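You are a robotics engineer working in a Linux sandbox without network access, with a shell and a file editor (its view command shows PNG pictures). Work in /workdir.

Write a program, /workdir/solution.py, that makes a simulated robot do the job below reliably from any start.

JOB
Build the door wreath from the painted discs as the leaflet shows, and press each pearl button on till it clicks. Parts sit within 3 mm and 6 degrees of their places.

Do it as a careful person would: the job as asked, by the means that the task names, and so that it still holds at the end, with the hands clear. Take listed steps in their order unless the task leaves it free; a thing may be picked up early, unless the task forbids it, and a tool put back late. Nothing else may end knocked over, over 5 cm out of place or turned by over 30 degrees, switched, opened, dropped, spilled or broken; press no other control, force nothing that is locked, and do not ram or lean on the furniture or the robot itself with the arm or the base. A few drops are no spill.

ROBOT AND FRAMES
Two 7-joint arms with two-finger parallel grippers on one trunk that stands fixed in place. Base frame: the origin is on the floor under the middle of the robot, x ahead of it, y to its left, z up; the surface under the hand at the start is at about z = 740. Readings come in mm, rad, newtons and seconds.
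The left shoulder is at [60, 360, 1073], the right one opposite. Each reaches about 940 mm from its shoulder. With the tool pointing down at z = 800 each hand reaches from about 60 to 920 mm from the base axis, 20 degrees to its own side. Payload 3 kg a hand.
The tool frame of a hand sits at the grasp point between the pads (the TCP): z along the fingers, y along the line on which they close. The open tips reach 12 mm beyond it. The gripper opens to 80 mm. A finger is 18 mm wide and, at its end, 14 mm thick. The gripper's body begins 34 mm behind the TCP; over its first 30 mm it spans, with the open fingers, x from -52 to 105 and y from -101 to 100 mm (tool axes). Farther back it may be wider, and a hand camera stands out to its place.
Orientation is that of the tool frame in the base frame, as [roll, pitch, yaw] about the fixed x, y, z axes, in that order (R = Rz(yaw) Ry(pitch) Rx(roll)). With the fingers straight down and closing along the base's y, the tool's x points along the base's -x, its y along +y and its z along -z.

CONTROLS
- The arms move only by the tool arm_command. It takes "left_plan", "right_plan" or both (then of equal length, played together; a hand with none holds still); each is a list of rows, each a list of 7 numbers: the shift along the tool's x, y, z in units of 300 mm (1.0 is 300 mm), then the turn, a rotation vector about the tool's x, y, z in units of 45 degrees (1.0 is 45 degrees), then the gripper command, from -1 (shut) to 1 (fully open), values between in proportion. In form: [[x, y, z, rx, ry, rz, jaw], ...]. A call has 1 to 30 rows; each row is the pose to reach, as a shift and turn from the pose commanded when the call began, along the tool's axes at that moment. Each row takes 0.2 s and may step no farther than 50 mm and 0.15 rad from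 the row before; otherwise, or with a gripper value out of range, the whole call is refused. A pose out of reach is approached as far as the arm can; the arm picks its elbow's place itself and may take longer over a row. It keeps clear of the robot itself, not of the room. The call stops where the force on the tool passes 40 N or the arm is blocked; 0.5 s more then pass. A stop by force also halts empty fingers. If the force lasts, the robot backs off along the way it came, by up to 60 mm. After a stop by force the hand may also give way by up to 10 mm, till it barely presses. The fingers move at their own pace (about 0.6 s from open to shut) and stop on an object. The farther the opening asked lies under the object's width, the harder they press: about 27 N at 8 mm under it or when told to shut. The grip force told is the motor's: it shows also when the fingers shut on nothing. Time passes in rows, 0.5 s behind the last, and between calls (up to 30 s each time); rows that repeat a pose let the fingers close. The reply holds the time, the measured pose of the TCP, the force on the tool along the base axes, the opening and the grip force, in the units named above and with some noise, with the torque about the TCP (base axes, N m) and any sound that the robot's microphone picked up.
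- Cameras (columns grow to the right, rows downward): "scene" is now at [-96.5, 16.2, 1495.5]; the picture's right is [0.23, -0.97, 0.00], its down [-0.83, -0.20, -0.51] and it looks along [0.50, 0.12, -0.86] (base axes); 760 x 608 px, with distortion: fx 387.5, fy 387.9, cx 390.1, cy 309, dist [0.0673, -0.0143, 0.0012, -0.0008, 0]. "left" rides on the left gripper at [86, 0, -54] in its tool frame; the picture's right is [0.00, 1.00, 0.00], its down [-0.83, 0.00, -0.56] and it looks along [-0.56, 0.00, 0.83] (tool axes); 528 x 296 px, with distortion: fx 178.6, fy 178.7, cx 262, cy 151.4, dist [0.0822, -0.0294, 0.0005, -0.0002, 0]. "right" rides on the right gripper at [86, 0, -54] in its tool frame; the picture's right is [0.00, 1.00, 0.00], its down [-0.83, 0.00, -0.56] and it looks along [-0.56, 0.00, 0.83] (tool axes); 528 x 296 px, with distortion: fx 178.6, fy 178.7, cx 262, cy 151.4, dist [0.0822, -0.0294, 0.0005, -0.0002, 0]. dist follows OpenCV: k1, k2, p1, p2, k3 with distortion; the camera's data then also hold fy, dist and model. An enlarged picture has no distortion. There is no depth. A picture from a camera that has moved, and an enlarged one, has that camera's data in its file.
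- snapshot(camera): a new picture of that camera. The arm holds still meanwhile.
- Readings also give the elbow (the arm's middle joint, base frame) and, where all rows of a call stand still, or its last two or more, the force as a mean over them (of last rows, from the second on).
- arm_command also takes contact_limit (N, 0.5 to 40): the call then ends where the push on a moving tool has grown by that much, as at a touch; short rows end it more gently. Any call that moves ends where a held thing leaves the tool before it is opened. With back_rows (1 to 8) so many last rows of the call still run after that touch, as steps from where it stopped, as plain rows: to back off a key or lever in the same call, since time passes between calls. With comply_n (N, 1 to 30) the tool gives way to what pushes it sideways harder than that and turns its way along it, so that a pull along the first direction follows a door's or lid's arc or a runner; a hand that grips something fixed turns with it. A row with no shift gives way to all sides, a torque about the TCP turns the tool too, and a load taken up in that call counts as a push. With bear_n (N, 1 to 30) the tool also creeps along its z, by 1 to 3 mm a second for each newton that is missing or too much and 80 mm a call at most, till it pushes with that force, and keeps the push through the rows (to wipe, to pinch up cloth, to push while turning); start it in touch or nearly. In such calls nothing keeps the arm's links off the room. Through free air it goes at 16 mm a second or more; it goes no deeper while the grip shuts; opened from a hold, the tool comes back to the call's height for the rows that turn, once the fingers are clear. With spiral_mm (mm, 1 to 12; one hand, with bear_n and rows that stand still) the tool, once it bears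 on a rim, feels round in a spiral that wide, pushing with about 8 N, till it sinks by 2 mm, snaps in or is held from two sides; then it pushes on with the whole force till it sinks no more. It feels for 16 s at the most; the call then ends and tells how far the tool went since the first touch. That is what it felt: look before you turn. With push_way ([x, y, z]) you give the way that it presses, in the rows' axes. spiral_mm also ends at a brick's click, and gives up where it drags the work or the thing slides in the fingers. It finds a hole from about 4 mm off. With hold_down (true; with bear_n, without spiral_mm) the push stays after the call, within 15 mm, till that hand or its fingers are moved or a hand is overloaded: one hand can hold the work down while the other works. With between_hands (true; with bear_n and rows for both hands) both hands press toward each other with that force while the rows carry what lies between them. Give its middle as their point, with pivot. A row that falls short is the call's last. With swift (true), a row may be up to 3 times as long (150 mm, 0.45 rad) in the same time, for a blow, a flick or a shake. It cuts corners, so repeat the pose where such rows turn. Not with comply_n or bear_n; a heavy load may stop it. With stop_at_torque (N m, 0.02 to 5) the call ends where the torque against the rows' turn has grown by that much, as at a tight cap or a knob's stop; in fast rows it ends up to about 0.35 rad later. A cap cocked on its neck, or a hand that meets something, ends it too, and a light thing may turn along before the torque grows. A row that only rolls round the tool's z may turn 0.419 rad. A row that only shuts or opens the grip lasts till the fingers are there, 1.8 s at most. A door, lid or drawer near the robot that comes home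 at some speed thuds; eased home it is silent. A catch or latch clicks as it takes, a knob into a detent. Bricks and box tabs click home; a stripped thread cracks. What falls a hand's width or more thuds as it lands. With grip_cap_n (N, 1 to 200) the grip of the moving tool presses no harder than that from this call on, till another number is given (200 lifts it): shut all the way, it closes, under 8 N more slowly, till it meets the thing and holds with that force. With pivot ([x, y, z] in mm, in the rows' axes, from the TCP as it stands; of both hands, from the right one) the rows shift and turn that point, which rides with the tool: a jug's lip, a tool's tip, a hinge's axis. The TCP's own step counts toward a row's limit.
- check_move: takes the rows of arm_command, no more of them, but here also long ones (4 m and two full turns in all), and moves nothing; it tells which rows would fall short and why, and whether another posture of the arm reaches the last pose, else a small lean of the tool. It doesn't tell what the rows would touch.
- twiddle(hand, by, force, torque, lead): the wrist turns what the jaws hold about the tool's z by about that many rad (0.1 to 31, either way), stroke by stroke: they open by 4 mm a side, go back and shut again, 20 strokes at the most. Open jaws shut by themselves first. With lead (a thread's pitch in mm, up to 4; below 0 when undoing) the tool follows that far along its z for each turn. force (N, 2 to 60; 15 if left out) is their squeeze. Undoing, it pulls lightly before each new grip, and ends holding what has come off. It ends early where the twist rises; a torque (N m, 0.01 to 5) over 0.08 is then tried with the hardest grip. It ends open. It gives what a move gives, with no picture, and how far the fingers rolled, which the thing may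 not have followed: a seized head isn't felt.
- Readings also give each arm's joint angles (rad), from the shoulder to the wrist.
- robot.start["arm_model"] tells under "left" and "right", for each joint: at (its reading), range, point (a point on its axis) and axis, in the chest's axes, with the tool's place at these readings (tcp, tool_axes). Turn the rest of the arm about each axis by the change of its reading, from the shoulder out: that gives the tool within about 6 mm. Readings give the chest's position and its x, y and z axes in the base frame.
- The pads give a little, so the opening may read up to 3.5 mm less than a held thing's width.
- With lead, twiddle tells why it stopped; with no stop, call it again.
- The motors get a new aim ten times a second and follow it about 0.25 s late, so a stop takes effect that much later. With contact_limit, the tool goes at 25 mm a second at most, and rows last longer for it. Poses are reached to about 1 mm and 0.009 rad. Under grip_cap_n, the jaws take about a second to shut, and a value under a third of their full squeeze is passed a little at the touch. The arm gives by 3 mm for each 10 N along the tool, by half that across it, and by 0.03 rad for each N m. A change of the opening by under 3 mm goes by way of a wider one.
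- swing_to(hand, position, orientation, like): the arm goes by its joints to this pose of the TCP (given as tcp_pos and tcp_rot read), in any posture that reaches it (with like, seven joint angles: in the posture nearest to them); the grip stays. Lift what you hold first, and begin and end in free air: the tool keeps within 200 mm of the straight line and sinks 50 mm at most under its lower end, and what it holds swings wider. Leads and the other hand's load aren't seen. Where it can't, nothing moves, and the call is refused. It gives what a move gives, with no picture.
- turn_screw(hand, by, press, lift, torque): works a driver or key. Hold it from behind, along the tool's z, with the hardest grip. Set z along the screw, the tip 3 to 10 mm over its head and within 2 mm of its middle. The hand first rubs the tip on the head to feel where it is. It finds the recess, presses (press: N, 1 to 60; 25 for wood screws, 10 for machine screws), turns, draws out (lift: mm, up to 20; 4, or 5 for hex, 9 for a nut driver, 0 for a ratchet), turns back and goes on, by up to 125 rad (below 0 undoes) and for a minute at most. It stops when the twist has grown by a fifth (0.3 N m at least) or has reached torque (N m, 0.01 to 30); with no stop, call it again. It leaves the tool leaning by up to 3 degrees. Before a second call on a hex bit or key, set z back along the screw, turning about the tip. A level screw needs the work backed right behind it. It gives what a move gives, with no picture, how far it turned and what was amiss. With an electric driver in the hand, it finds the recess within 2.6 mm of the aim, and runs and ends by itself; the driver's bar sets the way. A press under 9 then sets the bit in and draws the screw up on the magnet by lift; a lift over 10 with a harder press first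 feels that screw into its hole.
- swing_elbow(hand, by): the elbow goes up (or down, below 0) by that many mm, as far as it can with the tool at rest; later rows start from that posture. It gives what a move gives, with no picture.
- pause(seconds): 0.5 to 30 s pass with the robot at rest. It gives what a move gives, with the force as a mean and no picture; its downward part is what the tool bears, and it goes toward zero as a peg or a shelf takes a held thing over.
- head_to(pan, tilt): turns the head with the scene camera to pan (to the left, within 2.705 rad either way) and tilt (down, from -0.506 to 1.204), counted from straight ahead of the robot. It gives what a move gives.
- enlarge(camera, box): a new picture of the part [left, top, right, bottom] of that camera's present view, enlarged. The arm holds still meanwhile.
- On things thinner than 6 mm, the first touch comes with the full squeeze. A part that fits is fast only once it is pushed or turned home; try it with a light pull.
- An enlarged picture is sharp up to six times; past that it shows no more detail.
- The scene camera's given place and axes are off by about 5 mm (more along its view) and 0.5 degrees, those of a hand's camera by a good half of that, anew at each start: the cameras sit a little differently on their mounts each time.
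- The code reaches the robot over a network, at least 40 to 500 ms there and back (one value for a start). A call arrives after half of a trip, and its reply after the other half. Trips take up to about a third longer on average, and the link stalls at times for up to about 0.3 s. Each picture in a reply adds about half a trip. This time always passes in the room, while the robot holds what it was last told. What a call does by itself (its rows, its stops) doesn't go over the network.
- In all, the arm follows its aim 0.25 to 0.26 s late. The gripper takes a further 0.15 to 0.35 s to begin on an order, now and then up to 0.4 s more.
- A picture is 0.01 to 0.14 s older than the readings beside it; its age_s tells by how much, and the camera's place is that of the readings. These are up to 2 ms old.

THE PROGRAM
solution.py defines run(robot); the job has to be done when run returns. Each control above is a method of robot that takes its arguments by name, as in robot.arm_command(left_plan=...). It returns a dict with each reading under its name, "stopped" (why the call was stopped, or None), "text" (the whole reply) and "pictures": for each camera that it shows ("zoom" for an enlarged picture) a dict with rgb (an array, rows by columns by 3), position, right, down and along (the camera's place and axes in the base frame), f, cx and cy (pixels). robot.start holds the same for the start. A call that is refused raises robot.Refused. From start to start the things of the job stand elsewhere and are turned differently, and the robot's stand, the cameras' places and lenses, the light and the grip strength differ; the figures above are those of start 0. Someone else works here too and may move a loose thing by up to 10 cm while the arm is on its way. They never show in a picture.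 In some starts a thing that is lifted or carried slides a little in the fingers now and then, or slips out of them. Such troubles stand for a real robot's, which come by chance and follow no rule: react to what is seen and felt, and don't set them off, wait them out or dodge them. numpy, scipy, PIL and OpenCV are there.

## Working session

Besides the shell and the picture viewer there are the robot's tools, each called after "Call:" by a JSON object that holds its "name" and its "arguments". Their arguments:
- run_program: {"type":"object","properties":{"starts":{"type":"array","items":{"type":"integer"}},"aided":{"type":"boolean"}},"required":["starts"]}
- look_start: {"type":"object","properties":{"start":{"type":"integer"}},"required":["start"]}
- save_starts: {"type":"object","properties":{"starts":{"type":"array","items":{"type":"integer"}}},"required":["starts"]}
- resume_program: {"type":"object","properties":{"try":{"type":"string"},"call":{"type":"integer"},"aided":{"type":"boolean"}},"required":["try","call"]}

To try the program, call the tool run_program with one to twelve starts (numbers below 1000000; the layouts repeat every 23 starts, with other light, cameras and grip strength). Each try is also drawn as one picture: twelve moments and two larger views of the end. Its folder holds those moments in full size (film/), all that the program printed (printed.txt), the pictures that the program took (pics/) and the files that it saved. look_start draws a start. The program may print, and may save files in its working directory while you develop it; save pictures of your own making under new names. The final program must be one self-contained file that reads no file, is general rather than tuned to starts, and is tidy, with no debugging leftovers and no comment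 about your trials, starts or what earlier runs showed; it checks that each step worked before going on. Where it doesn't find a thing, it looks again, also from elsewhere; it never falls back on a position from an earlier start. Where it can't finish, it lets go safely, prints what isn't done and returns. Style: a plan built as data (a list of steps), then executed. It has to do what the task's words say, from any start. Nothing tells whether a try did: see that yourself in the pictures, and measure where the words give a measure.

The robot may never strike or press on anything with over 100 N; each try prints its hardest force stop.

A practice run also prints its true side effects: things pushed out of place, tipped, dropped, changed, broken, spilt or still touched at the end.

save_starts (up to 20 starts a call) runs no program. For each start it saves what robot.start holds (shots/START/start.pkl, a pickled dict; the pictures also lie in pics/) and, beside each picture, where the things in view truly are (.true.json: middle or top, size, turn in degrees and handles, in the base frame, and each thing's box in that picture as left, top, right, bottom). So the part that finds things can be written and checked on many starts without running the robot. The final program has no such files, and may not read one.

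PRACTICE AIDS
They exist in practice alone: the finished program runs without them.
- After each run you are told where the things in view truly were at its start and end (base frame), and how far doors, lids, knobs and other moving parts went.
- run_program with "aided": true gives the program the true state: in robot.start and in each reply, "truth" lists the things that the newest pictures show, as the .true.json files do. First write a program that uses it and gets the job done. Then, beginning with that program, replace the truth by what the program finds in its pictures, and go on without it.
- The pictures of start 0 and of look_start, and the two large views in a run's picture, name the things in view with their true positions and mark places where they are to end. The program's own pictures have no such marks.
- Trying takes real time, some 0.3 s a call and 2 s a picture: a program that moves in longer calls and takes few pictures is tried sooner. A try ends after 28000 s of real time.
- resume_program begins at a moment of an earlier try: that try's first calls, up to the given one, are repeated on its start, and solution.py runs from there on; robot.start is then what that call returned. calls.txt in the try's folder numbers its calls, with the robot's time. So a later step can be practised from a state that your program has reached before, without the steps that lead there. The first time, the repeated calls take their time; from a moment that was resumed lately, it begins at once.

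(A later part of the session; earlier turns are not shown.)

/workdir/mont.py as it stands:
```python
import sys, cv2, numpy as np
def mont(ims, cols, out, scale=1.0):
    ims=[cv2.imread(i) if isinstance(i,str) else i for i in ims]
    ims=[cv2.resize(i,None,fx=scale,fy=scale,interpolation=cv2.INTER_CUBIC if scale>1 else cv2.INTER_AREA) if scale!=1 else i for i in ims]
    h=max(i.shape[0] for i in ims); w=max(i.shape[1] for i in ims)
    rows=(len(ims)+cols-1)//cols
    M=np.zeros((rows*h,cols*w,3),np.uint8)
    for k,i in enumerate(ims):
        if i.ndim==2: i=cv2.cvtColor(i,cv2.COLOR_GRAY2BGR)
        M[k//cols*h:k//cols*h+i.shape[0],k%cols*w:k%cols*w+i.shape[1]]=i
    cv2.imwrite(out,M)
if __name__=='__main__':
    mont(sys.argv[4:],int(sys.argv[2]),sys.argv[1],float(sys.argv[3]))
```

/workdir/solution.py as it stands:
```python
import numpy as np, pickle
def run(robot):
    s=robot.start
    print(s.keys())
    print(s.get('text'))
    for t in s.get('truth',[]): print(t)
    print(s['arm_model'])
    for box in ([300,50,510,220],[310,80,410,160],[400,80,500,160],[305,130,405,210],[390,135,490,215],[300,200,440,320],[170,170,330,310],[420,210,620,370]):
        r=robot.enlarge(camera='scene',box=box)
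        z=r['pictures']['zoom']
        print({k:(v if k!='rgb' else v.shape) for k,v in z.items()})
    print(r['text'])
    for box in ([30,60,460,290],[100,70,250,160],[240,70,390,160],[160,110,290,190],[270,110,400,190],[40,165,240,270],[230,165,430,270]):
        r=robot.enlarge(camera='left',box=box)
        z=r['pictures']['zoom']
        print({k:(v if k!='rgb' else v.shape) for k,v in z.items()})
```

View /workdir/v/a.png

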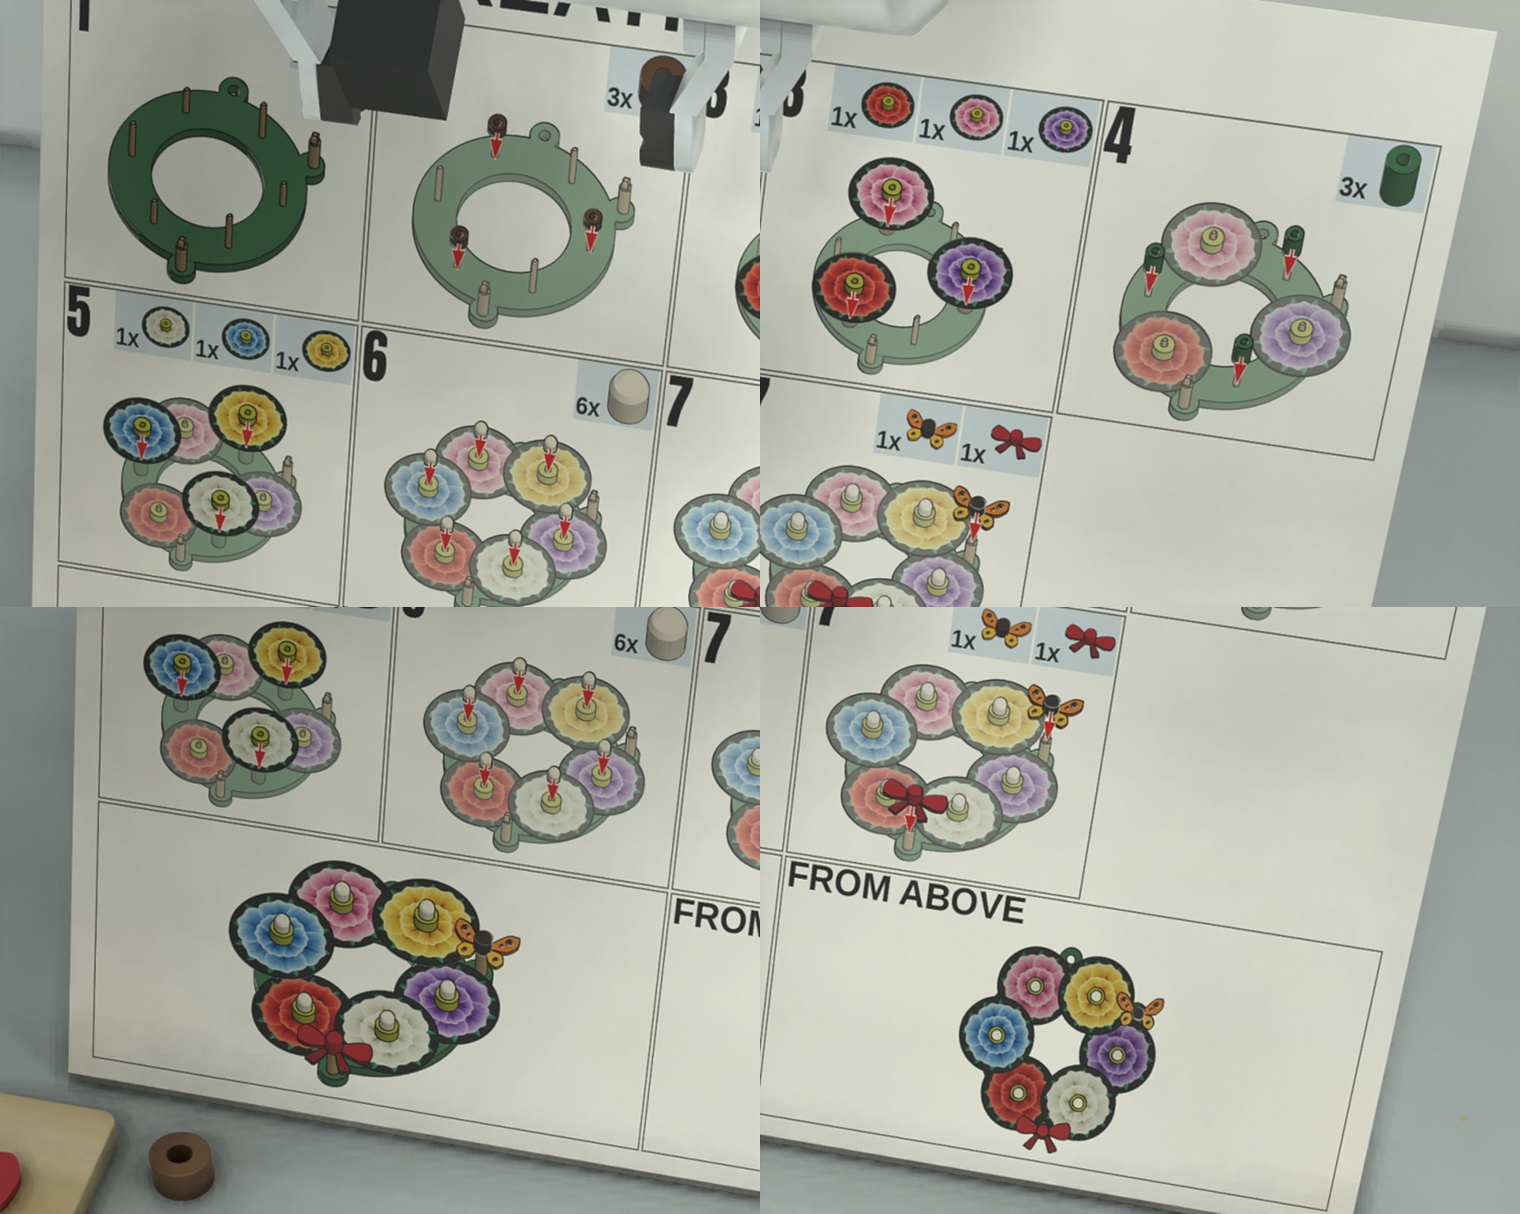

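```bash
cd /workdir; python3 - <<'E'
import cv2, pickle, json
from mont import mont
ims=[]
for s in range(12):
    d=pickle.load(open(f'shots/{s}/start.pkl','rb'))
    im=d['pictures']['scene']['rgb'][:,:,::-1].copy()
    cv2.putText(im,str(s),(10,30),0,1,(0,0,255),2)
    ims.append(im[:450])
    print(s,d['left_tcp_pos'],d['right_tcp_pos'],d['head pan, tilt'],d['chest position'],d['pictures']['scene']['position'],d['pictures']['scene']['f'], d['pictures']['left']['f'], d['pictures']['left']['rgb'].shape)
mont(ims[:6],2,'v/a.png'); mont(ims[6:],2,'v/b.png')
for s in range(12):
    t=json.load(open(f'shots/{s}/pics/000_scene.true.json'))
    print('---',s)
    for x in sorted(t['things'],key=lambda x:x['name']): print('  ',x['name'],x['centre'],x['size'],x['yaw'],x['tilt'])
E
```

```text
0 [656.5, 219.9, 1033.1] [563.6, -290.5, 1077.3] [0.236, 1.033] [0.0, 0.0, 1073.0] [ -96.5   16.2 1495.5] 387.5 178.6 (296, 528, 3)
1 [651.5, 19.5, 1043.9] [412.1, -403.1, 1027.8] [0.129, 0.89] [0.0, -0.1, 1072.8] [ -86.4   10.1 1505.9] 329.9 178.6 (296, 528, 3)
2 [630.2, 149.1, 1025.4] [489.3, -264.5, 989.2] [0.267, 0.951] [0.0, 0.0, 1073.0] [ -92.    19.6 1501.4] 340.3 178.6 (296, 528, 3)
3 [657.3, 112.4, 1090.1] [387.9, -375.0, 1016.1] [0.084, 0.843] [0.1, -0.1, 1073.1] [ -83.4    6.7 1509.8] 316.0 178.6 (296, 528, 3)
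4 [559.3, 213.9, 1039.0] [489.0, -246.3, 1071.7] [0.339, 0.897] [0.0, 0.1, 1073.2] [ -90.5   25.8 1505.5] 348.3 178.6 (296, 528, 3)
5 [477.8, 227.5, 1026.7] [555.5, -202.6, 1077.2] [0.258, 0.906] [0.2, 0.1, 1072.9] [ -89.2   19.8 1504.7] 382.4 178.6 (296, 528, 3)
6 [483.0, 46.3, 1002.5] [421.7, -367.0, 1063.1] [0.161, 0.962] [-0.1, 0.1, 1072.9] [ -91.    11.7 1500.5] 294.4 178.6 (296, 528, 3)
7 [659.7, 225.2, 1052.7] [561.5, -223.2, 1041.3] [0.339, 0.99] [-0.0, 0.0, 1073.0] [ -95.7   24.  1498.6] 288.8 178.6 (296, 528, 3)
8 [489.6, 172.6, 1081.6] [502.5, -363.6, 994.8] [0.251, 0.951] [0.2, -0.0, 1072.9] [ -91.7   18.7 1501.4] 354.4 178.6 (296, 528, 3)
9 [558.9, 177.3, 1027.1] [472.2, -253.8, 1072.4] [0.353, 0.951] [0.2, 0.2, 1072.9] [ -94.    25.8 1501.3] 280.7 178.6 (296, 528, 3)
10 [490.9, 176.7, 1036.3] [517.2, -363.3, 982.7] [0.178, 0.983] [-0.0, -0.1, 1073.0] [ -92.4   12.8 1499.1] 366.6 178.6 (296, 528, 3)
11 [526.2, 108.4, 1015.9] [502.5, -270.3, 1083.5] [0.237, 0.86] [-0.0, -0.1, 1073.0] [ -86.2   18.8 1508.4] 383.1 178.6 (296, 528, 3)
--- 0
   blue flower disc [456.0, -60.0, 756.0] [120.0, 120.0, 14.0] 60.0 0
   pearl button [573.0, 709.0, 748.0] [18.0, 18.0, 16.0] -127.0 0
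   pearl button [304.0, -58.0, 757.0] [18.0, 18.0, 16.0] 147.0 0
   pink flower disc [456.0, 440.0, 756.0] [120.0, 120.0, 14.0] 10.0 0
   red flower disc [559.0, 570.0, 756.0] [120.0, 120.0, 14.0] 110.0 0
   short spacer [606.0, 346.0, 746.0] [22.0, 22.0, 12.0] -2.0 0
   short spacer [309.0, 431.0, 755.0] [22.0, 22.0, 12.0] -113.0 0
   tall spacer [336.0, -337.0, 754.0] [22.0, 22.0, 28.0] 70.0 0
   tall spacer [456.0, -193.0, 763.0] [22.0, 22.0, 28.0] -90.0 0
   tall spacer [349.0, 25.0, 750.0] [22.0, 22.0, 28.0] 2.0 90
   violet flower disc [353.0, 570.0, 756.0] [120.0, 120.0, 14.0] -90.0 0
   white flower disc [559.0, -190.0, 756.0] [120.0, 120.0, 14.0] 160.0 0
   wooden bow [566.0, 440.0, 758.0] [88.0, 52.0, 18.0] -90.0 0
   wooden butterfly [577.0, -60.0, 758.0] [73.0, 50.0, 18.0] -90.0 0
   wreath ring [448.0, 190.0, 772.0] [259.0, 304.0, 64.0] -90.0 0
   yellow flower disc [353.0, -190.0, 756.0] [120.0, 120.0, 14.0] -40.0 0
--- 1
   blue flower disc [555.0, -119.0, 756.0] [120.0, 120.0, 14.0] 61.0 0
   pearl button [543.0, 636.0, 749.0] [18.0, 18.0, 16.0] 172.0 90
   pink flower disc [556.0, 390.0, 756.0] [120.0, 120.0, 14.0] 10.0 0
   red flower disc [811.0, 534.0, 747.0] [120.0, 120.0, 14.0] -77.0 0
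   short spacer [476.0, 631.0, 746.0] [22.0, 22.0, 12.0] -85.0 0
   short spacer [365.0, 285.0, 746.0] [22.0, 22.0, 12.0] -42.0 0
   short spacer [600.0, 634.0, 746.0] [22.0, 22.0, 12.0] 110.0 0
   tall spacer [362.0, -83.0, 750.0] [22.0, 22.0, 28.0] -91.0 90
   tall spacer [621.0, -238.0, 763.0] [22.0, 22.0, 28.0] -26.0 0
   tall spacer [526.0, -375.0, 754.0] [22.0, 22.0, 28.0] -34.0 0
   violet flower disc [453.0, 520.0, 756.0] [120.0, 120.0, 14.0] -90.0 0
   white flower disc [736.0, -320.0, 754.0] [120.0, 120.0, 14.0] -9.0 7
   wooden bow [692.0, 330.0, 758.0] [88.0, 52.0, 18.0] -76.0 0
   wooden butterfly [699.0, -137.0, 758.0] [73.0, 50.0, 18.0] 3.0 0
   wreath ring [548.0, 140.0, 772.0] [259.0, 304.0, 64.0] -90.0 0
   yellow flower disc [420.0, -312.0, 756.0] [120.0, 120.0, 14.0] 166.0 0
--- 2
   blue flower disc [503.0, -64.0, 756.0] [120.0, 120.0, 14.0] 61.0 0
   pearl button [617.0, 369.0, 757.0] [18.0, 18.0, 16.0] 137.0 0
   pink flower disc [506.0, 431.0, 756.0] [120.0, 120.0, 14.0] 10.0 0
   red flower disc [667.0, 626.0, 756.0] [120.0, 120.0, 14.0] 58.0 0
   short spacer [366.0, 472.0, 755.0] [22.0, 22.0, 12.0] 117.0 0
   short spacer [729.0, 477.0, 746.0] [22.0, 22.0, 12.0] -176.0 0
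   short spacer [347.0, 358.0, 752.0] [22.0, 22.0, 12.0] -8.0 42
   tall spacer [497.0, -227.0, 763.0] [22.0, 22.0, 28.0] 129.0 0
   tall spacer [489.0, -358.0, 754.0] [22.0, 22.0, 28.0] 4.0 0
   tall spacer [340.0, -104.0, 763.0] [22.0, 22.0, 28.0] 24.0 0
   violet flower disc [364.0, 618.0, 756.0] [120.0, 120.0, 14.0] 51.0 0
   white flower disc [608.0, -192.0, 756.0] [120.0, 120.0, 14.0] 161.0 0
   wooden bow [616.0, 432.0, 758.0] [88.0, 52.0, 18.0] -90.0 0
   wooden butterfly [623.0, -62.0, 758.0] [73.0, 50.0, 18.0] -89.0 0
   wreath ring [521.0, 189.0, 772.0] [259.0, 304.0, 64.0] -91.0 0
   yellow flower disc [360.0, -259.0, 756.0] [120.0, 120.0, 14.0] -54.0 0
--- 3
   blue flower disc [605.0, -139.0, 756.0] [120.0, 120.0, 14.0] 60.0 0
   pearl button [639.0, 594.0, 748.0] [18.0, 18.0, 16.0] -18.0 0
   pink flower disc [606.0, 340.0, 756.0] [120.0, 120.0, 14.0] 10.0 0
   red flower disc [709.0, 470.0, 756.0] [120.0, 120.0, 14.0] 110.0 0
   short spacer [576.0, 579.0, 746.0] [22.0, 22.0, 12.0] -122.0 0
   short spacer [434.0, 251.0, 746.0] [22.0, 22.0, 12.0] 13.0 0
   short spacer [803.0, 331.0, 746.0] [22.0, 22.0, 12.0] 170.0 0
   tall spacer [640.0, -435.0, 754.0] [22.0, 22.0, 28.0] -46.0 0
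   tall spacer [453.0, -196.0, 763.0] [22.0, 22.0, 28.0] -105.0 0
   tall spacer [645.0, -368.0, 754.0] [22.0, 22.0, 28.0] -16.0 0
   violet flower disc [503.0, 470.0, 756.0] [120.0, 120.0, 14.0] -90.0 0
   white flower disc [776.0, -315.0, 756.0] [120.0, 120.0, 14.0] -1.0 8
   wooden bow [716.0, 340.0, 758.0] [88.0, 52.0, 18.0] -90.0 0
   wooden butterfly [725.0, -138.0, 758.0] [73.0, 50.0, 18.0] -90.0 0
   wreath ring [598.0, 90.0, 772.0] [259.0, 304.0, 64.0] -90.0 0
   yellow flower disc [501.0, -334.0, 756.0] [120.0, 120.0, 14.0] -111.0 0
--- 4
   blue flower disc [556.0, 40.0, 756.0] [120.0, 120.0, 14.0] 60.0 0
   pearl button [421.0, 445.0, 748.0] [18.0, 18.0, 16.0] 79.0 0
   pink flower disc [556.0, 540.0, 756.0] [120.0, 120.0, 14.0] 10.0 0
   red flower disc [659.0, 670.0, 756.0] [120.0, 120.0, 14.0] 110.0 0
   short spacer [608.0, 779.0, 746.0] [22.0, 22.0, 12.0] -122.0 0
   short spacer [435.0, 560.0, 755.0] [22.0, 22.0, 12.0] 18.0 0
   short spacer [716.0, 459.0, 746.0] [22.0, 22.0, 12.0] 170.0 0
   tall spacer [556.0, -231.0, 754.0] [22.0, 22.0, 28.0] 68.0 0
   tall spacer [694.0, -69.0, 763.0] [22.0, 22.0, 28.0] 89.0 0
   tall spacer [390.0, 128.0, 754.0] [22.0, 22.0, 28.0] 84.0 0
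   violet flower disc [418.0, 749.0, 754.0] [120.0, 120.0, 14.0] 38.0 7
   white flower disc [713.0, -197.0, 752.0] [120.0, 120.0, 14.0] 0.0 5
   wooden bow [666.0, 540.0, 758.0] [88.0, 52.0, 18.0] -90.0 0
   wooden butterfly [726.0, 24.0, 757.0] [73.0, 50.0, 18.0] 155.0 16
   wreath ring [548.0, 290.0, 772.0] [259.0, 304.0, 64.0] -90.0 0
   yellow flower disc [453.0, -90.0, 756.0] [120.0, 120.0, 14.0] -40.0 0
--- 5
   blue flower disc [545.0, -5.0, 756.0] [120.0, 120.0, 14.0] 57.0 0
   pearl button [370.0, 372.0, 748.0] [18.0, 18.0, 16.0] -175.0 0
   pink flower disc [556.0, 490.0, 756.0] [120.0, 120.0, 14.0] 10.0 0
   red flower disc [726.0, 688.0, 755.0] [120.0, 120.0, 14.0] -25.0 8
   short spacer [620.0, 667.0, 755.0] [22.0, 22.0, 12.0] -179.0 0
   short spacer [604.0, 723.0, 746.0] [22.0, 22.0, 12.0] 89.0 0
   short spacer [402.0, 433.0, 755.0] [22.0, 22.0, 12.0] -103.0 0
   tall spacer [753.0, -6.0, 754.0] [22.0, 22.0, 28.0] -50.0 0
   tall spacer [539.0, -138.0, 763.0] [22.0, 22.0, 28.0] -93.0 0
   tall spacer [558.0, -273.0, 754.0] [22.0, 22.0, 28.0] -111.0 0
   violet flower disc [453.0, 620.0, 756.0] [120.0, 120.0, 14.0] -90.0 0
   white flower disc [709.0, -193.0, 755.0] [120.0, 120.0, 14.0] -122.0 8
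   wooden bow [666.0, 490.0, 758.0] [88.0, 52.0, 18.0] -90.0 0
   wooden butterfly [665.0, -10.0, 758.0] [73.0, 50.0, 18.0] -93.0 0
   wreath ring [548.0, 240.0, 772.0] [259.0, 304.0, 64.0] -90.0 0
   yellow flower disc [436.0, -130.0, 756.0] [120.0, 120.0, 14.0] -43.0 0
--- 6
   blue flower disc [506.0, -110.0, 756.0] [120.0, 120.0, 14.0] 60.0 0
   pearl button [530.0, 597.0, 748.0] [18.0, 18.0, 16.0] -10.0 0
   pink flower disc [506.0, 390.0, 756.0] [120.0, 120.0, 14.0] 10.0 0
   red flower disc [754.0, 544.0, 747.0] [120.0, 120.0, 14.0] 26.0 0
   short spacer [422.0, 617.0, 746.0] [22.0, 22.0, 12.0] -3.0 0
   short spacer [310.0, 447.0, 746.0] [22.0, 22.0, 12.0] -57.0 0
   short spacer [597.0, 623.0, 746.0] [22.0, 22.0, 12.0] -112.0 0
   tall spacer [506.0, -287.0, 763.0] [22.0, 22.0, 28.0] -90.0 0
   tall spacer [318.0, -109.0, 754.0] [22.0, 22.0, 28.0] 131.0 0
   tall spacer [608.0, -358.0, 754.0] [22.0, 22.0, 28.0] 3.0 0
   violet flower disc [403.0, 520.0, 756.0] [120.0, 120.0, 14.0] -90.0 0
   white flower disc [609.0, -240.0, 756.0] [120.0, 120.0, 14.0] 160.0 0
   wooden bow [616.0, 390.0, 758.0] [88.0, 52.0, 18.0] -90.0 0
   wooden butterfly [627.0, -110.0, 758.0] [73.0, 50.0, 18.0] -90.0 0
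   wreath ring [501.0, 133.0, 772.0] [259.0, 304.0, 64.0] -90.0 0
   yellow flower disc [362.0, -320.0, 754.0] [120.0, 120.0, 14.0] 48.0 7
--- 7
   blue flower disc [456.0, -10.0, 756.0] [120.0, 120.0, 14.0] 60.0 0
   pearl button [493.0, -142.0, 757.0] [18.0, 18.0, 16.0] -89.0 0
   pearl button [493.0, 662.0, 757.0] [18.0, 18.0, 16.0] -70.0 0
   pink flower disc [456.0, 490.0, 756.0] [120.0, 120.0, 14.0] 10.0 0
   red flower disc [598.0, 679.0, 756.0] [120.0, 120.0, 14.0] -10.0 0
   short spacer [568.0, 576.0, 755.0] [22.0, 22.0, 12.0] -56.0 0
   short spacer [681.0, 557.0, 746.0] [22.0, 22.0, 12.0] -160.0 0
   short spacer [297.0, 456.0, 755.0] [22.0, 22.0, 12.0] -100.0 0
   tall spacer [484.0, -201.0, 763.0] [22.0, 22.0, 28.0] 171.0 0
   tall spacer [533.0, -150.0, 763.0] [22.0, 22.0, 28.0] 110.0 0
   tall spacer [313.0, -2.0, 763.0] [22.0, 22.0, 28.0] 22.0 0
   white flower disc [665.0, -163.0, 752.0] [120.0, 120.0, 14.0] 179.0 5
   wooden bow [566.0, 490.0, 758.0] [88.0, 52.0, 18.0] -90.0 0
   wooden butterfly [577.0, -10.0, 758.0] [73.0, 50.0, 18.0] -90.0 0
   wreath ring [438.0, 264.0, 772.0] [259.0, 304.0, 64.0] -89.0 0
   yellow flower disc [313.0, -199.0, 756.0] [120.0, 120.0, 14.0] -93.0 0
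--- 8
   blue flower disc [506.0, -60.0, 756.0] [120.0, 120.0, 14.0] 60.0 0
   pearl button [327.0, 342.0, 748.0] [18.0, 18.0, 16.0] 29.0 0
   pink flower disc [506.0, 440.0, 756.0] [120.0, 120.0, 14.0] 10.0 0
   red flower disc [730.0, 646.0, 752.0] [120.0, 120.0, 14.0] 59.0 4
   short spacer [355.0, 667.0, 746.0] [22.0, 22.0, 12.0] -116.0 0
   short spacer [744.0, 463.0, 746.0] [22.0, 22.0, 12.0] 56.0 0
   short spacer [408.0, 357.0, 746.0] [22.0, 22.0, 12.0] -22.0 0
   tall spacer [597.0, -344.0, 754.0] [22.0, 22.0, 28.0] 75.0 0
   tall spacer [506.0, -193.0, 763.0] [22.0, 22.0, 28.0] -90.0 0
   tall spacer [743.0, -84.0, 754.0] [22.0, 22.0, 28.0] 166.0 0
   violet flower disc [403.0, 570.0, 756.0] [120.0, 120.0, 14.0] -90.0 0
   white flower disc [655.0, -233.0, 756.0] [120.0, 120.0, 14.0] 17.0 0
   wooden bow [616.0, 440.0, 758.0] [88.0, 52.0, 18.0] -90.0 0
   wooden butterfly [627.0, -60.0, 758.0] [73.0, 50.0, 18.0] -90.0 0
   wreath ring [515.0, 177.0, 772.0] [259.0, 304.0, 64.0] -90.0 0
   yellow flower disc [382.0, -263.0, 755.0] [120.0, 120.0, 14.0] -132.0 8
--- 9
   blue flower disc [456.0, -10.0, 756.0] [120.0, 120.0, 14.0] 60.0 0
   pearl button [527.0, 784.0, 748.0] [18.0, 18.0, 16.0] 95.0 0
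   pink flower disc [456.0, 490.0, 756.0] [120.0, 120.0, 14.0] 10.0 0
   red flower disc [735.0, 614.0, 747.0] [120.0, 120.0, 14.0] -7.0 0
   short spacer [323.0, 442.0, 755.0] [22.0, 22.0, 12.0] -96.0 0
   short spacer [631.0, 500.0, 751.0] [22.0, 22.0, 12.0] 179.0 34
   short spacer [364.0, 586.0, 755.0] [22.0, 22.0, 12.0] 167.0 0
   tall spacer [271.0, 7.0, 750.0] [22.0, 22.0, 28.0] -86.0 90
   tall spacer [591.0, 80.0, 754.0] [22.0, 22.0, 28.0] -5.0 0
   tall spacer [264.0, -110.0, 754.0] [22.0, 22.0, 28.0] 170.0 0
   violet flower disc [339.0, 710.0, 753.0] [120.0, 120.0, 14.0] 169.0 6
   white flower disc [576.0, -203.0, 756.0] [120.0, 120.0, 14.0] -68.0 0
   wooden bow [566.0, 490.0, 758.0] [88.0, 52.0, 18.0] -90.0 0
   wooden butterfly [577.0, -10.0, 758.0] [73.0, 50.0, 18.0] -90.0 0
   wreath ring [469.0, 261.0, 772.0] [259.0, 304.0, 64.0] -89.0 0
   yellow flower disc [371.0, -254.0, 752.0] [120.0, 120.0, 14.0] 98.0 5
--- 10
   blue flower disc [456.0, -110.0, 756.0] [120.0, 120.0, 14.0] 60.0 0
   pearl button [298.0, 335.0, 757.0] [18.0, 18.0, 16.0] 16.0 0
   pink flower disc [456.0, 390.0, 756.0] [120.0, 120.0, 14.0] 10.0 0
   red flower disc [530.0, 636.0, 752.0] [120.0, 120.0, 14.0] -33.0 5
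   short spacer [274.0, 437.0, 750.0] [22.0, 22.0, 12.0] 73.0 90
   short spacer [394.0, 492.0, 755.0] [22.0, 22.0, 12.0] -176.0 0
   short spacer [271.0, 498.0, 746.0] [22.0, 22.0, 12.0] -39.0 0
   tall spacer [495.0, -281.0, 763.0] [22.0, 22.0, 28.0] 109.0 0
   tall spacer [608.0, -15.0, 750.0] [22.0, 22.0, 28.0] 5.0 90
   tall spacer [267.0, -116.0, 750.0] [22.0, 22.0, 28.0] 88.0 90
   violet flower disc [348.0, 628.0, 752.0] [120.0, 120.0, 14.0] 95.0 5
   white flower disc [592.0, -295.0, 756.0] [120.0, 120.0, 14.0] -96.0 0
   wooden bow [581.0, 429.0, 758.0] [88.0, 52.0, 18.0] 107.0 0
   wooden butterfly [577.0, -110.0, 758.0] [73.0, 50.0, 18.0] -90.0 0
   wreath ring [462.0, 172.0, 772.0] [259.0, 304.0, 64.0] -91.0 0
   yellow flower disc [323.0, -342.0, 753.0] [120.0, 120.0, 14.0] -142.0 5
--- 11
   blue flower disc [606.0, -10.0, 756.0] [120.0, 120.0, 14.0] 60.0 0
   pearl button [426.0, 404.0, 748.0] [18.0, 18.0, 16.0] -80.0 0
   pink flower disc [606.0, 490.0, 756.0] [120.0, 120.0, 14.0] 10.0 0
   red flower disc [784.0, 630.0, 755.0] [120.0, 120.0, 14.0] -83.0 7
   short spacer [643.0, 752.0, 746.0] [22.0, 22.0, 12.0] -137.0 0
   short spacer [655.0, 682.0, 755.0] [22.0, 22.0, 12.0] -44.0 0
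   short spacer [738.0, 751.0, 746.0] [22.0, 22.0, 12.0] 143.0 0
   tall spacer [492.0, 35.0, 763.0] [22.0, 22.0, 28.0] -7.0 0
   tall spacer [741.0, -102.0, 763.0] [22.0, 22.0, 28.0] -41.0 0
   tall spacer [640.0, -176.0, 763.0] [22.0, 22.0, 28.0] -14.0 0
   violet flower disc [503.0, 620.0, 756.0] [120.0, 120.0, 14.0] -90.0 0
   white flower disc [763.0, -211.0, 755.0] [120.0, 120.0, 14.0] -70.0 8
   wooden bow [716.0, 490.0, 758.0] [88.0, 52.0, 18.0] -90.0 0
   wooden butterfly [740.0, 23.0, 758.0] [73.0, 50.0, 18.0] 65.0 0
   wreath ring [602.0, 237.0, 772.0] [259.0, 304.0, 64.0] -93.0 0
   yellow flower disc [503.0, -140.0, 756.0] [120.0, 120.0, 14.0] -40.0 0
```

View /workdir/v/a.png

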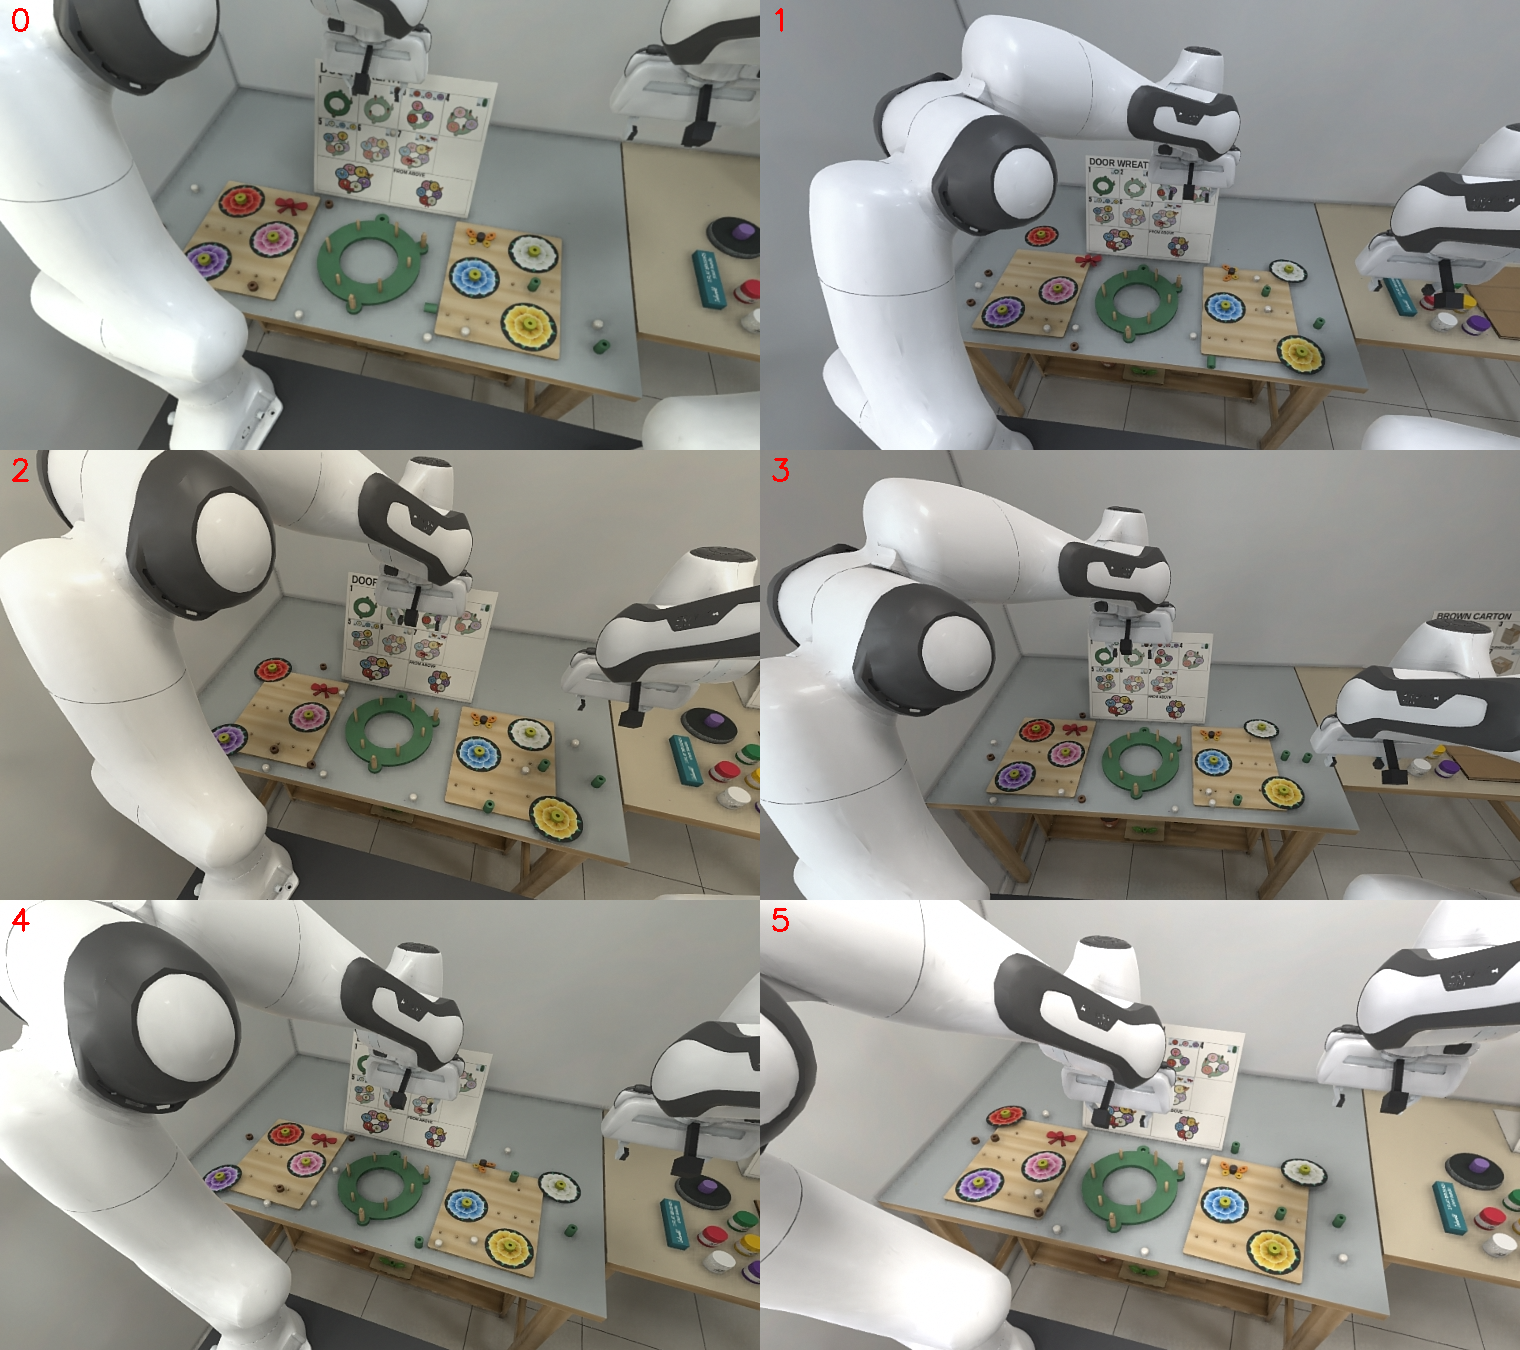

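View /workdir/v/b.png

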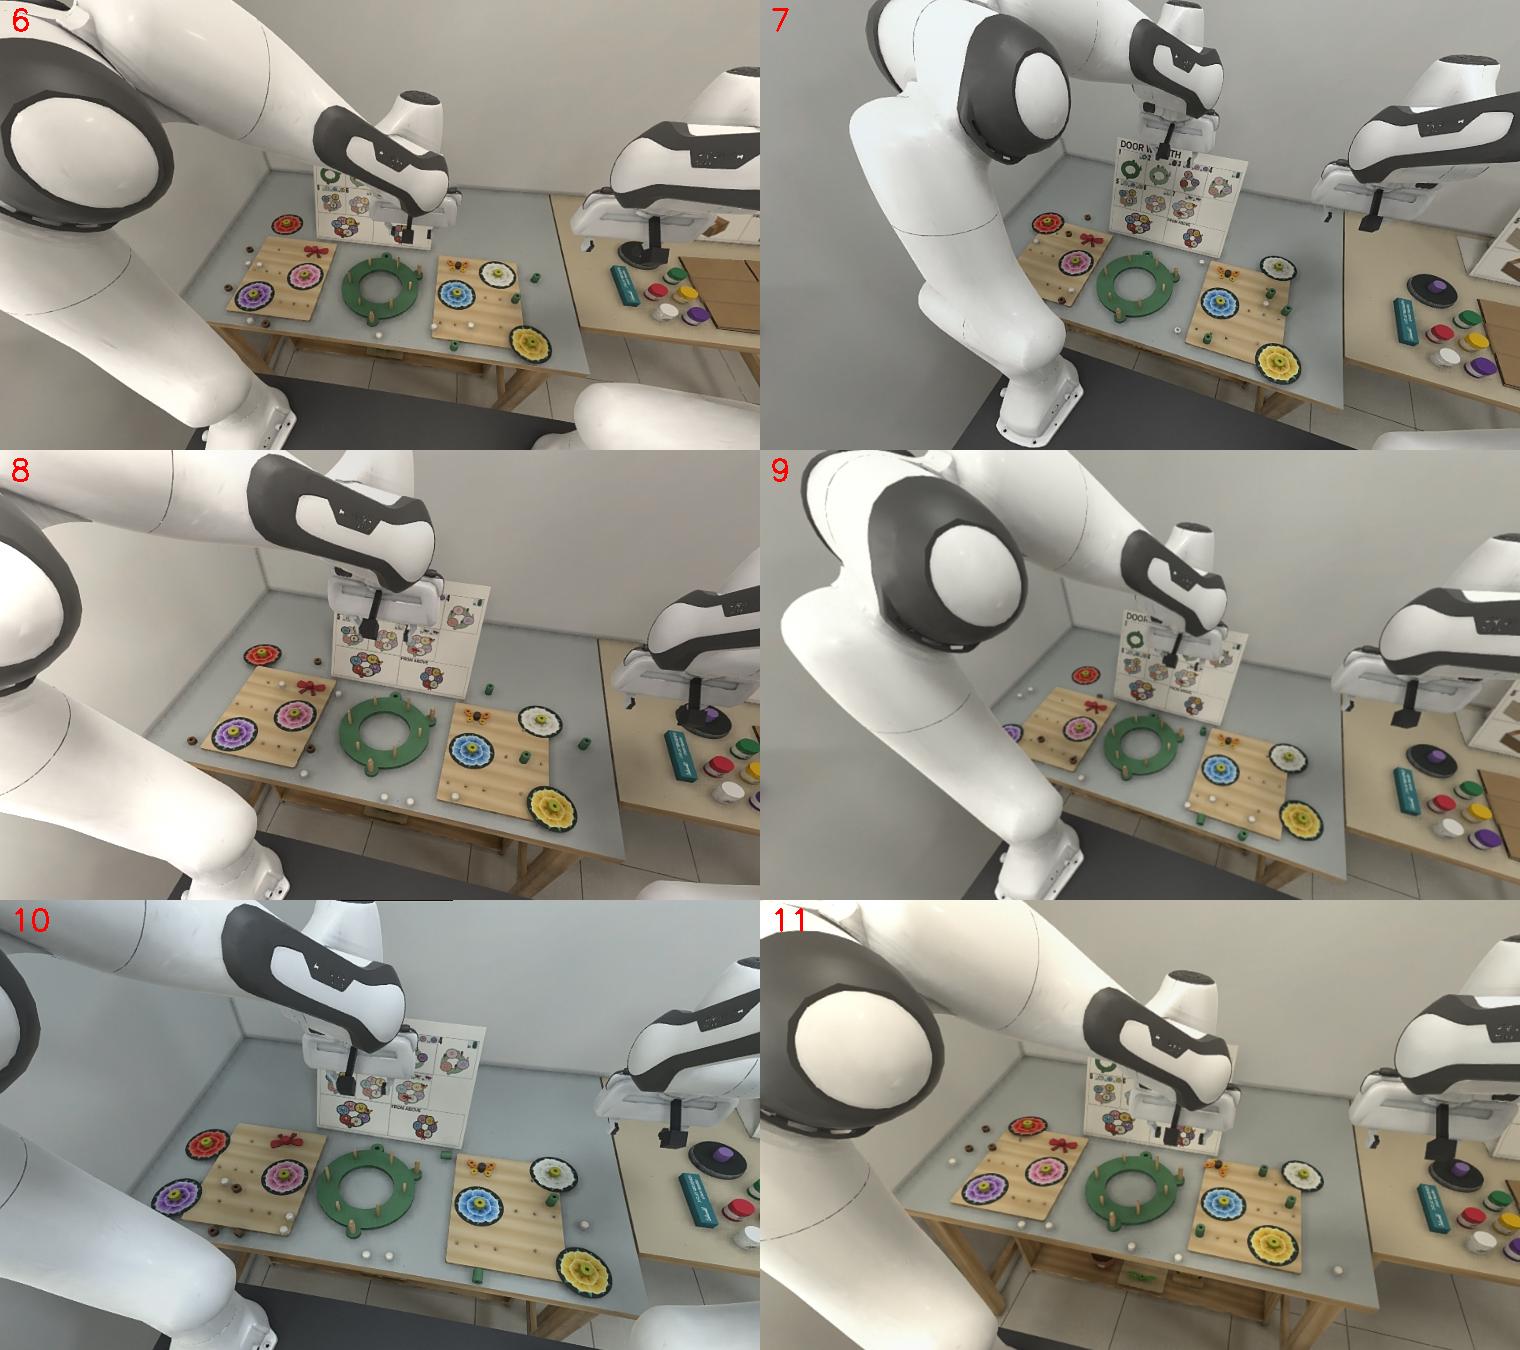

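```bash
cd /workdir; cat > lib0.py <<'E'
import numpy as np, cv2, time, pickle
from scipy.spatial.transform import Rotation as Rot
np.set_printoptions(precision=2,suppress=True,linewidth=200)
DOWN=np.diag([-1.,1.,-1.])
def Rz(a): return Rot.from_euler('z',a,degrees=True).as_matrix()
def Ry(a): return Rot.from_euler('y',a,degrees=True).as_matrix()
def Rx(a): return Rot.from_euler('x',a,degrees=True).as_matrix()
def ori(yaw=0,pitch=0): return Rz(yaw)@DOWN@Ry(pitch)
class Arm:
    def __init__(s,robot,side):
        s.robot=robot; s.side=side; s.take(robot.start); s.jaw=s.width/40-1
    def take(s,r):
        s.r=r; s.p=np.array(r[s.side+'_tcp_pos'],float); s.R=Rot.from_euler('xyz',r[s.side+'_tcp_rot']).as_matrix()
        s.width=r[s.side+'_gripper_width']; s.F=np.array(r[s.side+'_wrist_force']); s.T=np.array(r[s.side+'_torque']); s.q=np.array(r[s.side+'_joint angles'])
    def go(s,p=None,R=None,width=None,step=40,hold=0,quiet=False,**kw):
        p=s.p if p is None else np.array(p,float); R=s.R if R is None else R
        if width is not None: s.jaw=width/40-1
        d=s.R.T@(p-s.p); w=Rot.from_matrix(s.R.T@R).as_rotvec()
        n=int(max(1,np.ceil(np.linalg.norm(d)/step),np.ceil(np.linalg.norm(w)/0.14)))
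        rows=[list(d*k/n/300)+list(w*k/n/(np.pi/4))+[float(np.clip(s.jaw,-1,1))] for k in range(1,n+1)]
        rows+= [rows[-1]]*hold
        t=time.time()
        r=s.robot.arm_command(**{s.side+'_plan':rows},**kw); s.take(r)
        if not quiet: print('go',s.side,p,'got',s.p,'rot err',np.degrees(Rot.from_matrix(R.T@s.R).as_rotvec()),'F',s.F,'w',s.width,'stop',r['stopped'],'clock',r['clock'],'real %.1f'%(time.time()-t),list(r.get('pictures',{})))
        return r
E
cat > exp.py <<'E'
def run(robot):
    L=Arm(robot,'left'); R=Arm(robot,'right')
    r=L.go([480,190,950],ori())
    print(r['text']); print(r.keys()); print(type(r['pictures']))
    for t in r.get('truth',[]): print(t)
    L.go([480,190,950],ori())
    L.go([480,190,950],ori())
    L.go([480,190,900],ori())
    t=time.time(); r=robot.snapshot(camera='left'); print('snap',time.time()-t,r['text'],r.keys())
    t=time.time(); r=robot.enlarge(camera='left',box=[160,60,360,220]); print('enl',time.time()-t,r['text'])
    t=time.time(); r=robot.pause(seconds=0.5); print('pause',time.time()-t,r['text'])
    t=time.time(); r=robot.check_move(left_plan=[[0,0,0.1,0,0,0,1],[-2,0,0,0,0,0,1]]); print('check',time.time()-t,r['text'],r.keys())
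    t=time.time(); r=robot.swing_to(hand='left',position=[300,600,1050],orientation=[3.1416,0,3.1416]); print('swing',time.time()-t,r['text']); L.take(r)
    t=time.time(); r=robot.head_to(pan=0.25,tilt=0.95); print('head',time.time()-t,r['text'],r['pictures'].keys())
    L.go([100,750,1100],ori(60))
    R.go([300,-600,1100],ori(-30))
    r=robot.snapshot(camera='scene')
    for t in r.get('truth',[]): print(t)
    print(dir(robot))
E
cat lib0.py exp.py > solution.py
```

```text
(no output)
```

Call:
{"name": "run_program", "arguments": {"starts": [0], "aided": true}}

```text
start 0: the program ran to its end; ended at 15 s after 13 calls; force stops 1, the hardest at 40 N; side effects: none; picture: runs/003_start0/film.png
truly, at the start (base frame, mm): wreath ring middle [448.0, 190.0, 772.0], turned -90.0 degrees; short spacer middle [606.0, 346.0, 746.0], turned -2.0 degrees; violet flower disc middle [353.0, 570.0, 756.0], turned -90.0 degrees; tall spacer middle [336.0, -337.0, 754.0], turned 70.0 degrees; yellow flower disc middle [353.0, -190.0, 756.0], turned -40.0 degrees; short spacer middle [309.0, 431.0, 755.0], turned -113.0 degrees; pink flower disc middle [456.0, 440.0, 756.0], turned 10.0 degrees; tall spacer middle [456.0, -193.0, 763.0], turned -90.0 degrees; blue flower disc middle [456.0, -60.0, 756.0], turned 60.0 degrees; red flower disc middle [559.0, 570.0, 756.0], turned 110.0 degrees; tall spacer middle [349.0, 25.0, 750.0], turned 2.0 degrees; white flower disc middle [559.0, -190.0, 756.0], turned 160.0 degrees; wooden bow middle [566.0, 440.0, 758.0], turned -90.0 degrees; wooden butterfly middle [577.0, -60.0, 758.0], turned -90.0 degrees; pearl button middle [573.0, 709.0, 748.0], turned -127.0 degrees; pearl button middle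 [304.0, -58.0, 757.0], turned 147.0 degrees
truly, at the end (base frame, mm): wreath ring middle [448.0, 190.0, 772.0], turned -90.0 degrees; short spacer middle [606.0, 346.0, 746.0], turned -2.0 degrees; violet flower disc middle [353.0, 570.0, 756.0], turned -90.0 degrees; tall spacer middle [336.0, -337.0, 754.0], turned 70.0 degrees; yellow flower disc middle [353.0, -190.0, 756.0], turned -40.0 degrees; short spacer middle [309.0, 431.0, 755.0], turned -113.0 degrees; pink flower disc middle [456.0, 440.0, 756.0], turned 10.0 degrees; tall spacer middle [456.0, -193.0, 763.0], turned -90.0 degrees; blue flower disc middle [456.0, -60.0, 756.0], turned 60.0 degrees; short spacer middle [428.0, 729.0, 746.0], turned -48.0 degrees; red flower disc middle [559.0, 570.0, 756.0], turned 110.0 degrees; tall spacer middle [349.0, 25.0, 750.0], turned 2.0 degrees; white flower disc middle [559.0, -190.0, 756.0], turned 160.0 degrees; wooden bow middle [566.0, 440.0, 758.0], turned -90.0 degrees; wooden butterfly middle [577.0, -60.0, 758.0], turned -90.0 degrees; pearl button middle [573.0, 709.0, 748.0], turned -127.0 degrees
foot_top_z': [740.0, 752.0]}
{'name': 'violet flower disc', 'centre': [353.0, 570.0, 756.0], 'size': [120.0, 120.0, 14.0], 'yaw': -90.0, 'tilt': 0, 'foot_top_z': [749.0, 763.0]}
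{'name': 'tall spacer', 'centre': [336.0, -337.0, 754.0], 'size': [22.0, 22.0, 28.0], 'yaw': 70.0, 'tilt': 0, 'foot_top_z': [740.0, 768.0]}
{'name': 'yellow flower disc', 'centre': [353.0, -190.0, 756.0], 'size': [120.0, 120.0, 14.0], 'yaw': -40.0, 'tilt': 0, 'foot_top_z': [749.0, 763.0]}
{'name': 'short spacer', 'centre': [309.0, 431.0, 755.0], 'size': [22.0, 22.0, 12.0], 'yaw': -113.0, 'tilt': 0, 'foot_top_z': [749.0, 761.0]}
{'name': 'pink flower disc', 'centre': [456.0, 440.0, 756.0], 'size': [120.0, 120.0, 14.0], 'yaw': 10.0, 'tilt': 0, 'foot_top_z': [749.0, 763.0]}
{'name': 'tall spacer', 'centre': [456.0, -193.0, 763.0], 'size': [22.0, 22.0, 28.0], 'yaw': -90.0, 'tilt': 0, 'foot_top_z': [749.0, 777.0]}
{'name': 'blue flower disc', 'centre': [456.0, -60.0, 756.0], 'size': [120.0, 120.0, 14.0], 'yaw': 60.0, 'tilt': 0, 'foot_top_z': [749.0, 763.0]}
{'name': 'short spacer', 'centre': [428.0, 729.0, 746.0], 'size': [22.0, 22.0, 12.0], 'yaw': -48.0, 'tilt': 0, 'foot_top_z': [740.0, 752.0]}
{'name': 'red flower disc', 'centre': [559.0, 570.0, 756.0], 'size': [120.0, 120.0, 14.0], 'yaw': 110.0, 'tilt': 0, 'foot_top_z': [749.0, 763.0]}
{'name': 'tall spacer', 'centre': [349.0, 25.0, 750.0], 'size': [22.0, 22.0, 28.0], 'yaw': 2.0, 'tilt': 90, 'foot_top_z': [736.0, 765.0]}
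{'name': 'white flower disc', 'centre': [559.0, -190.0, 756.0], 'size': [120.0, 120.0, 14.0], 'yaw': 160.0, 'tilt': 0, 'foot_top_z': [749.0, 763.0]}
{'name': 'wooden bow', 'centre': [566.0, 440.0, 758.0], 'size': [88.0, 52.0, 18.0], 'yaw': -90.0, 'tilt': 0, 'foot_top_z': [749.0, 767.0]}
{'name': 'wooden butterfly', 'centre': [577.0, -60.0, 758.0], 'size': [73.0, 50.0, 18.0], 'yaw': -90.0, 'tilt': 0, 'foot_top_z': [749.0, 767.0]}
{'name': 'pearl button', 'centre': [573.0, 709.0, 748.0], 'size': [18.0, 18.0, 16.0], 'yaw': -127.0, 'tilt': 0, 'foot_top_z': [740.0, 756.0]}
['Refused', '__class__', '__delattr__', '__dict__', '__dir__', '__doc__', '__eq__', '__firstlineno__', '__format__', '__ge__', '__getattr__', '__getattribute__', '__getstate__', '__gt__', '__hash__', '__init__', '__init_subclass__', '__le__', '__lt__', '__module__', '__ne__', '__new__', '__reduce__', '__reduce_ex__', '__repr__', '__setattr__', '__sizeof__', '__static_attributes__', '__str__', '__subclasshook__', '__weakref__', '_answer', '_n', 'start']
```

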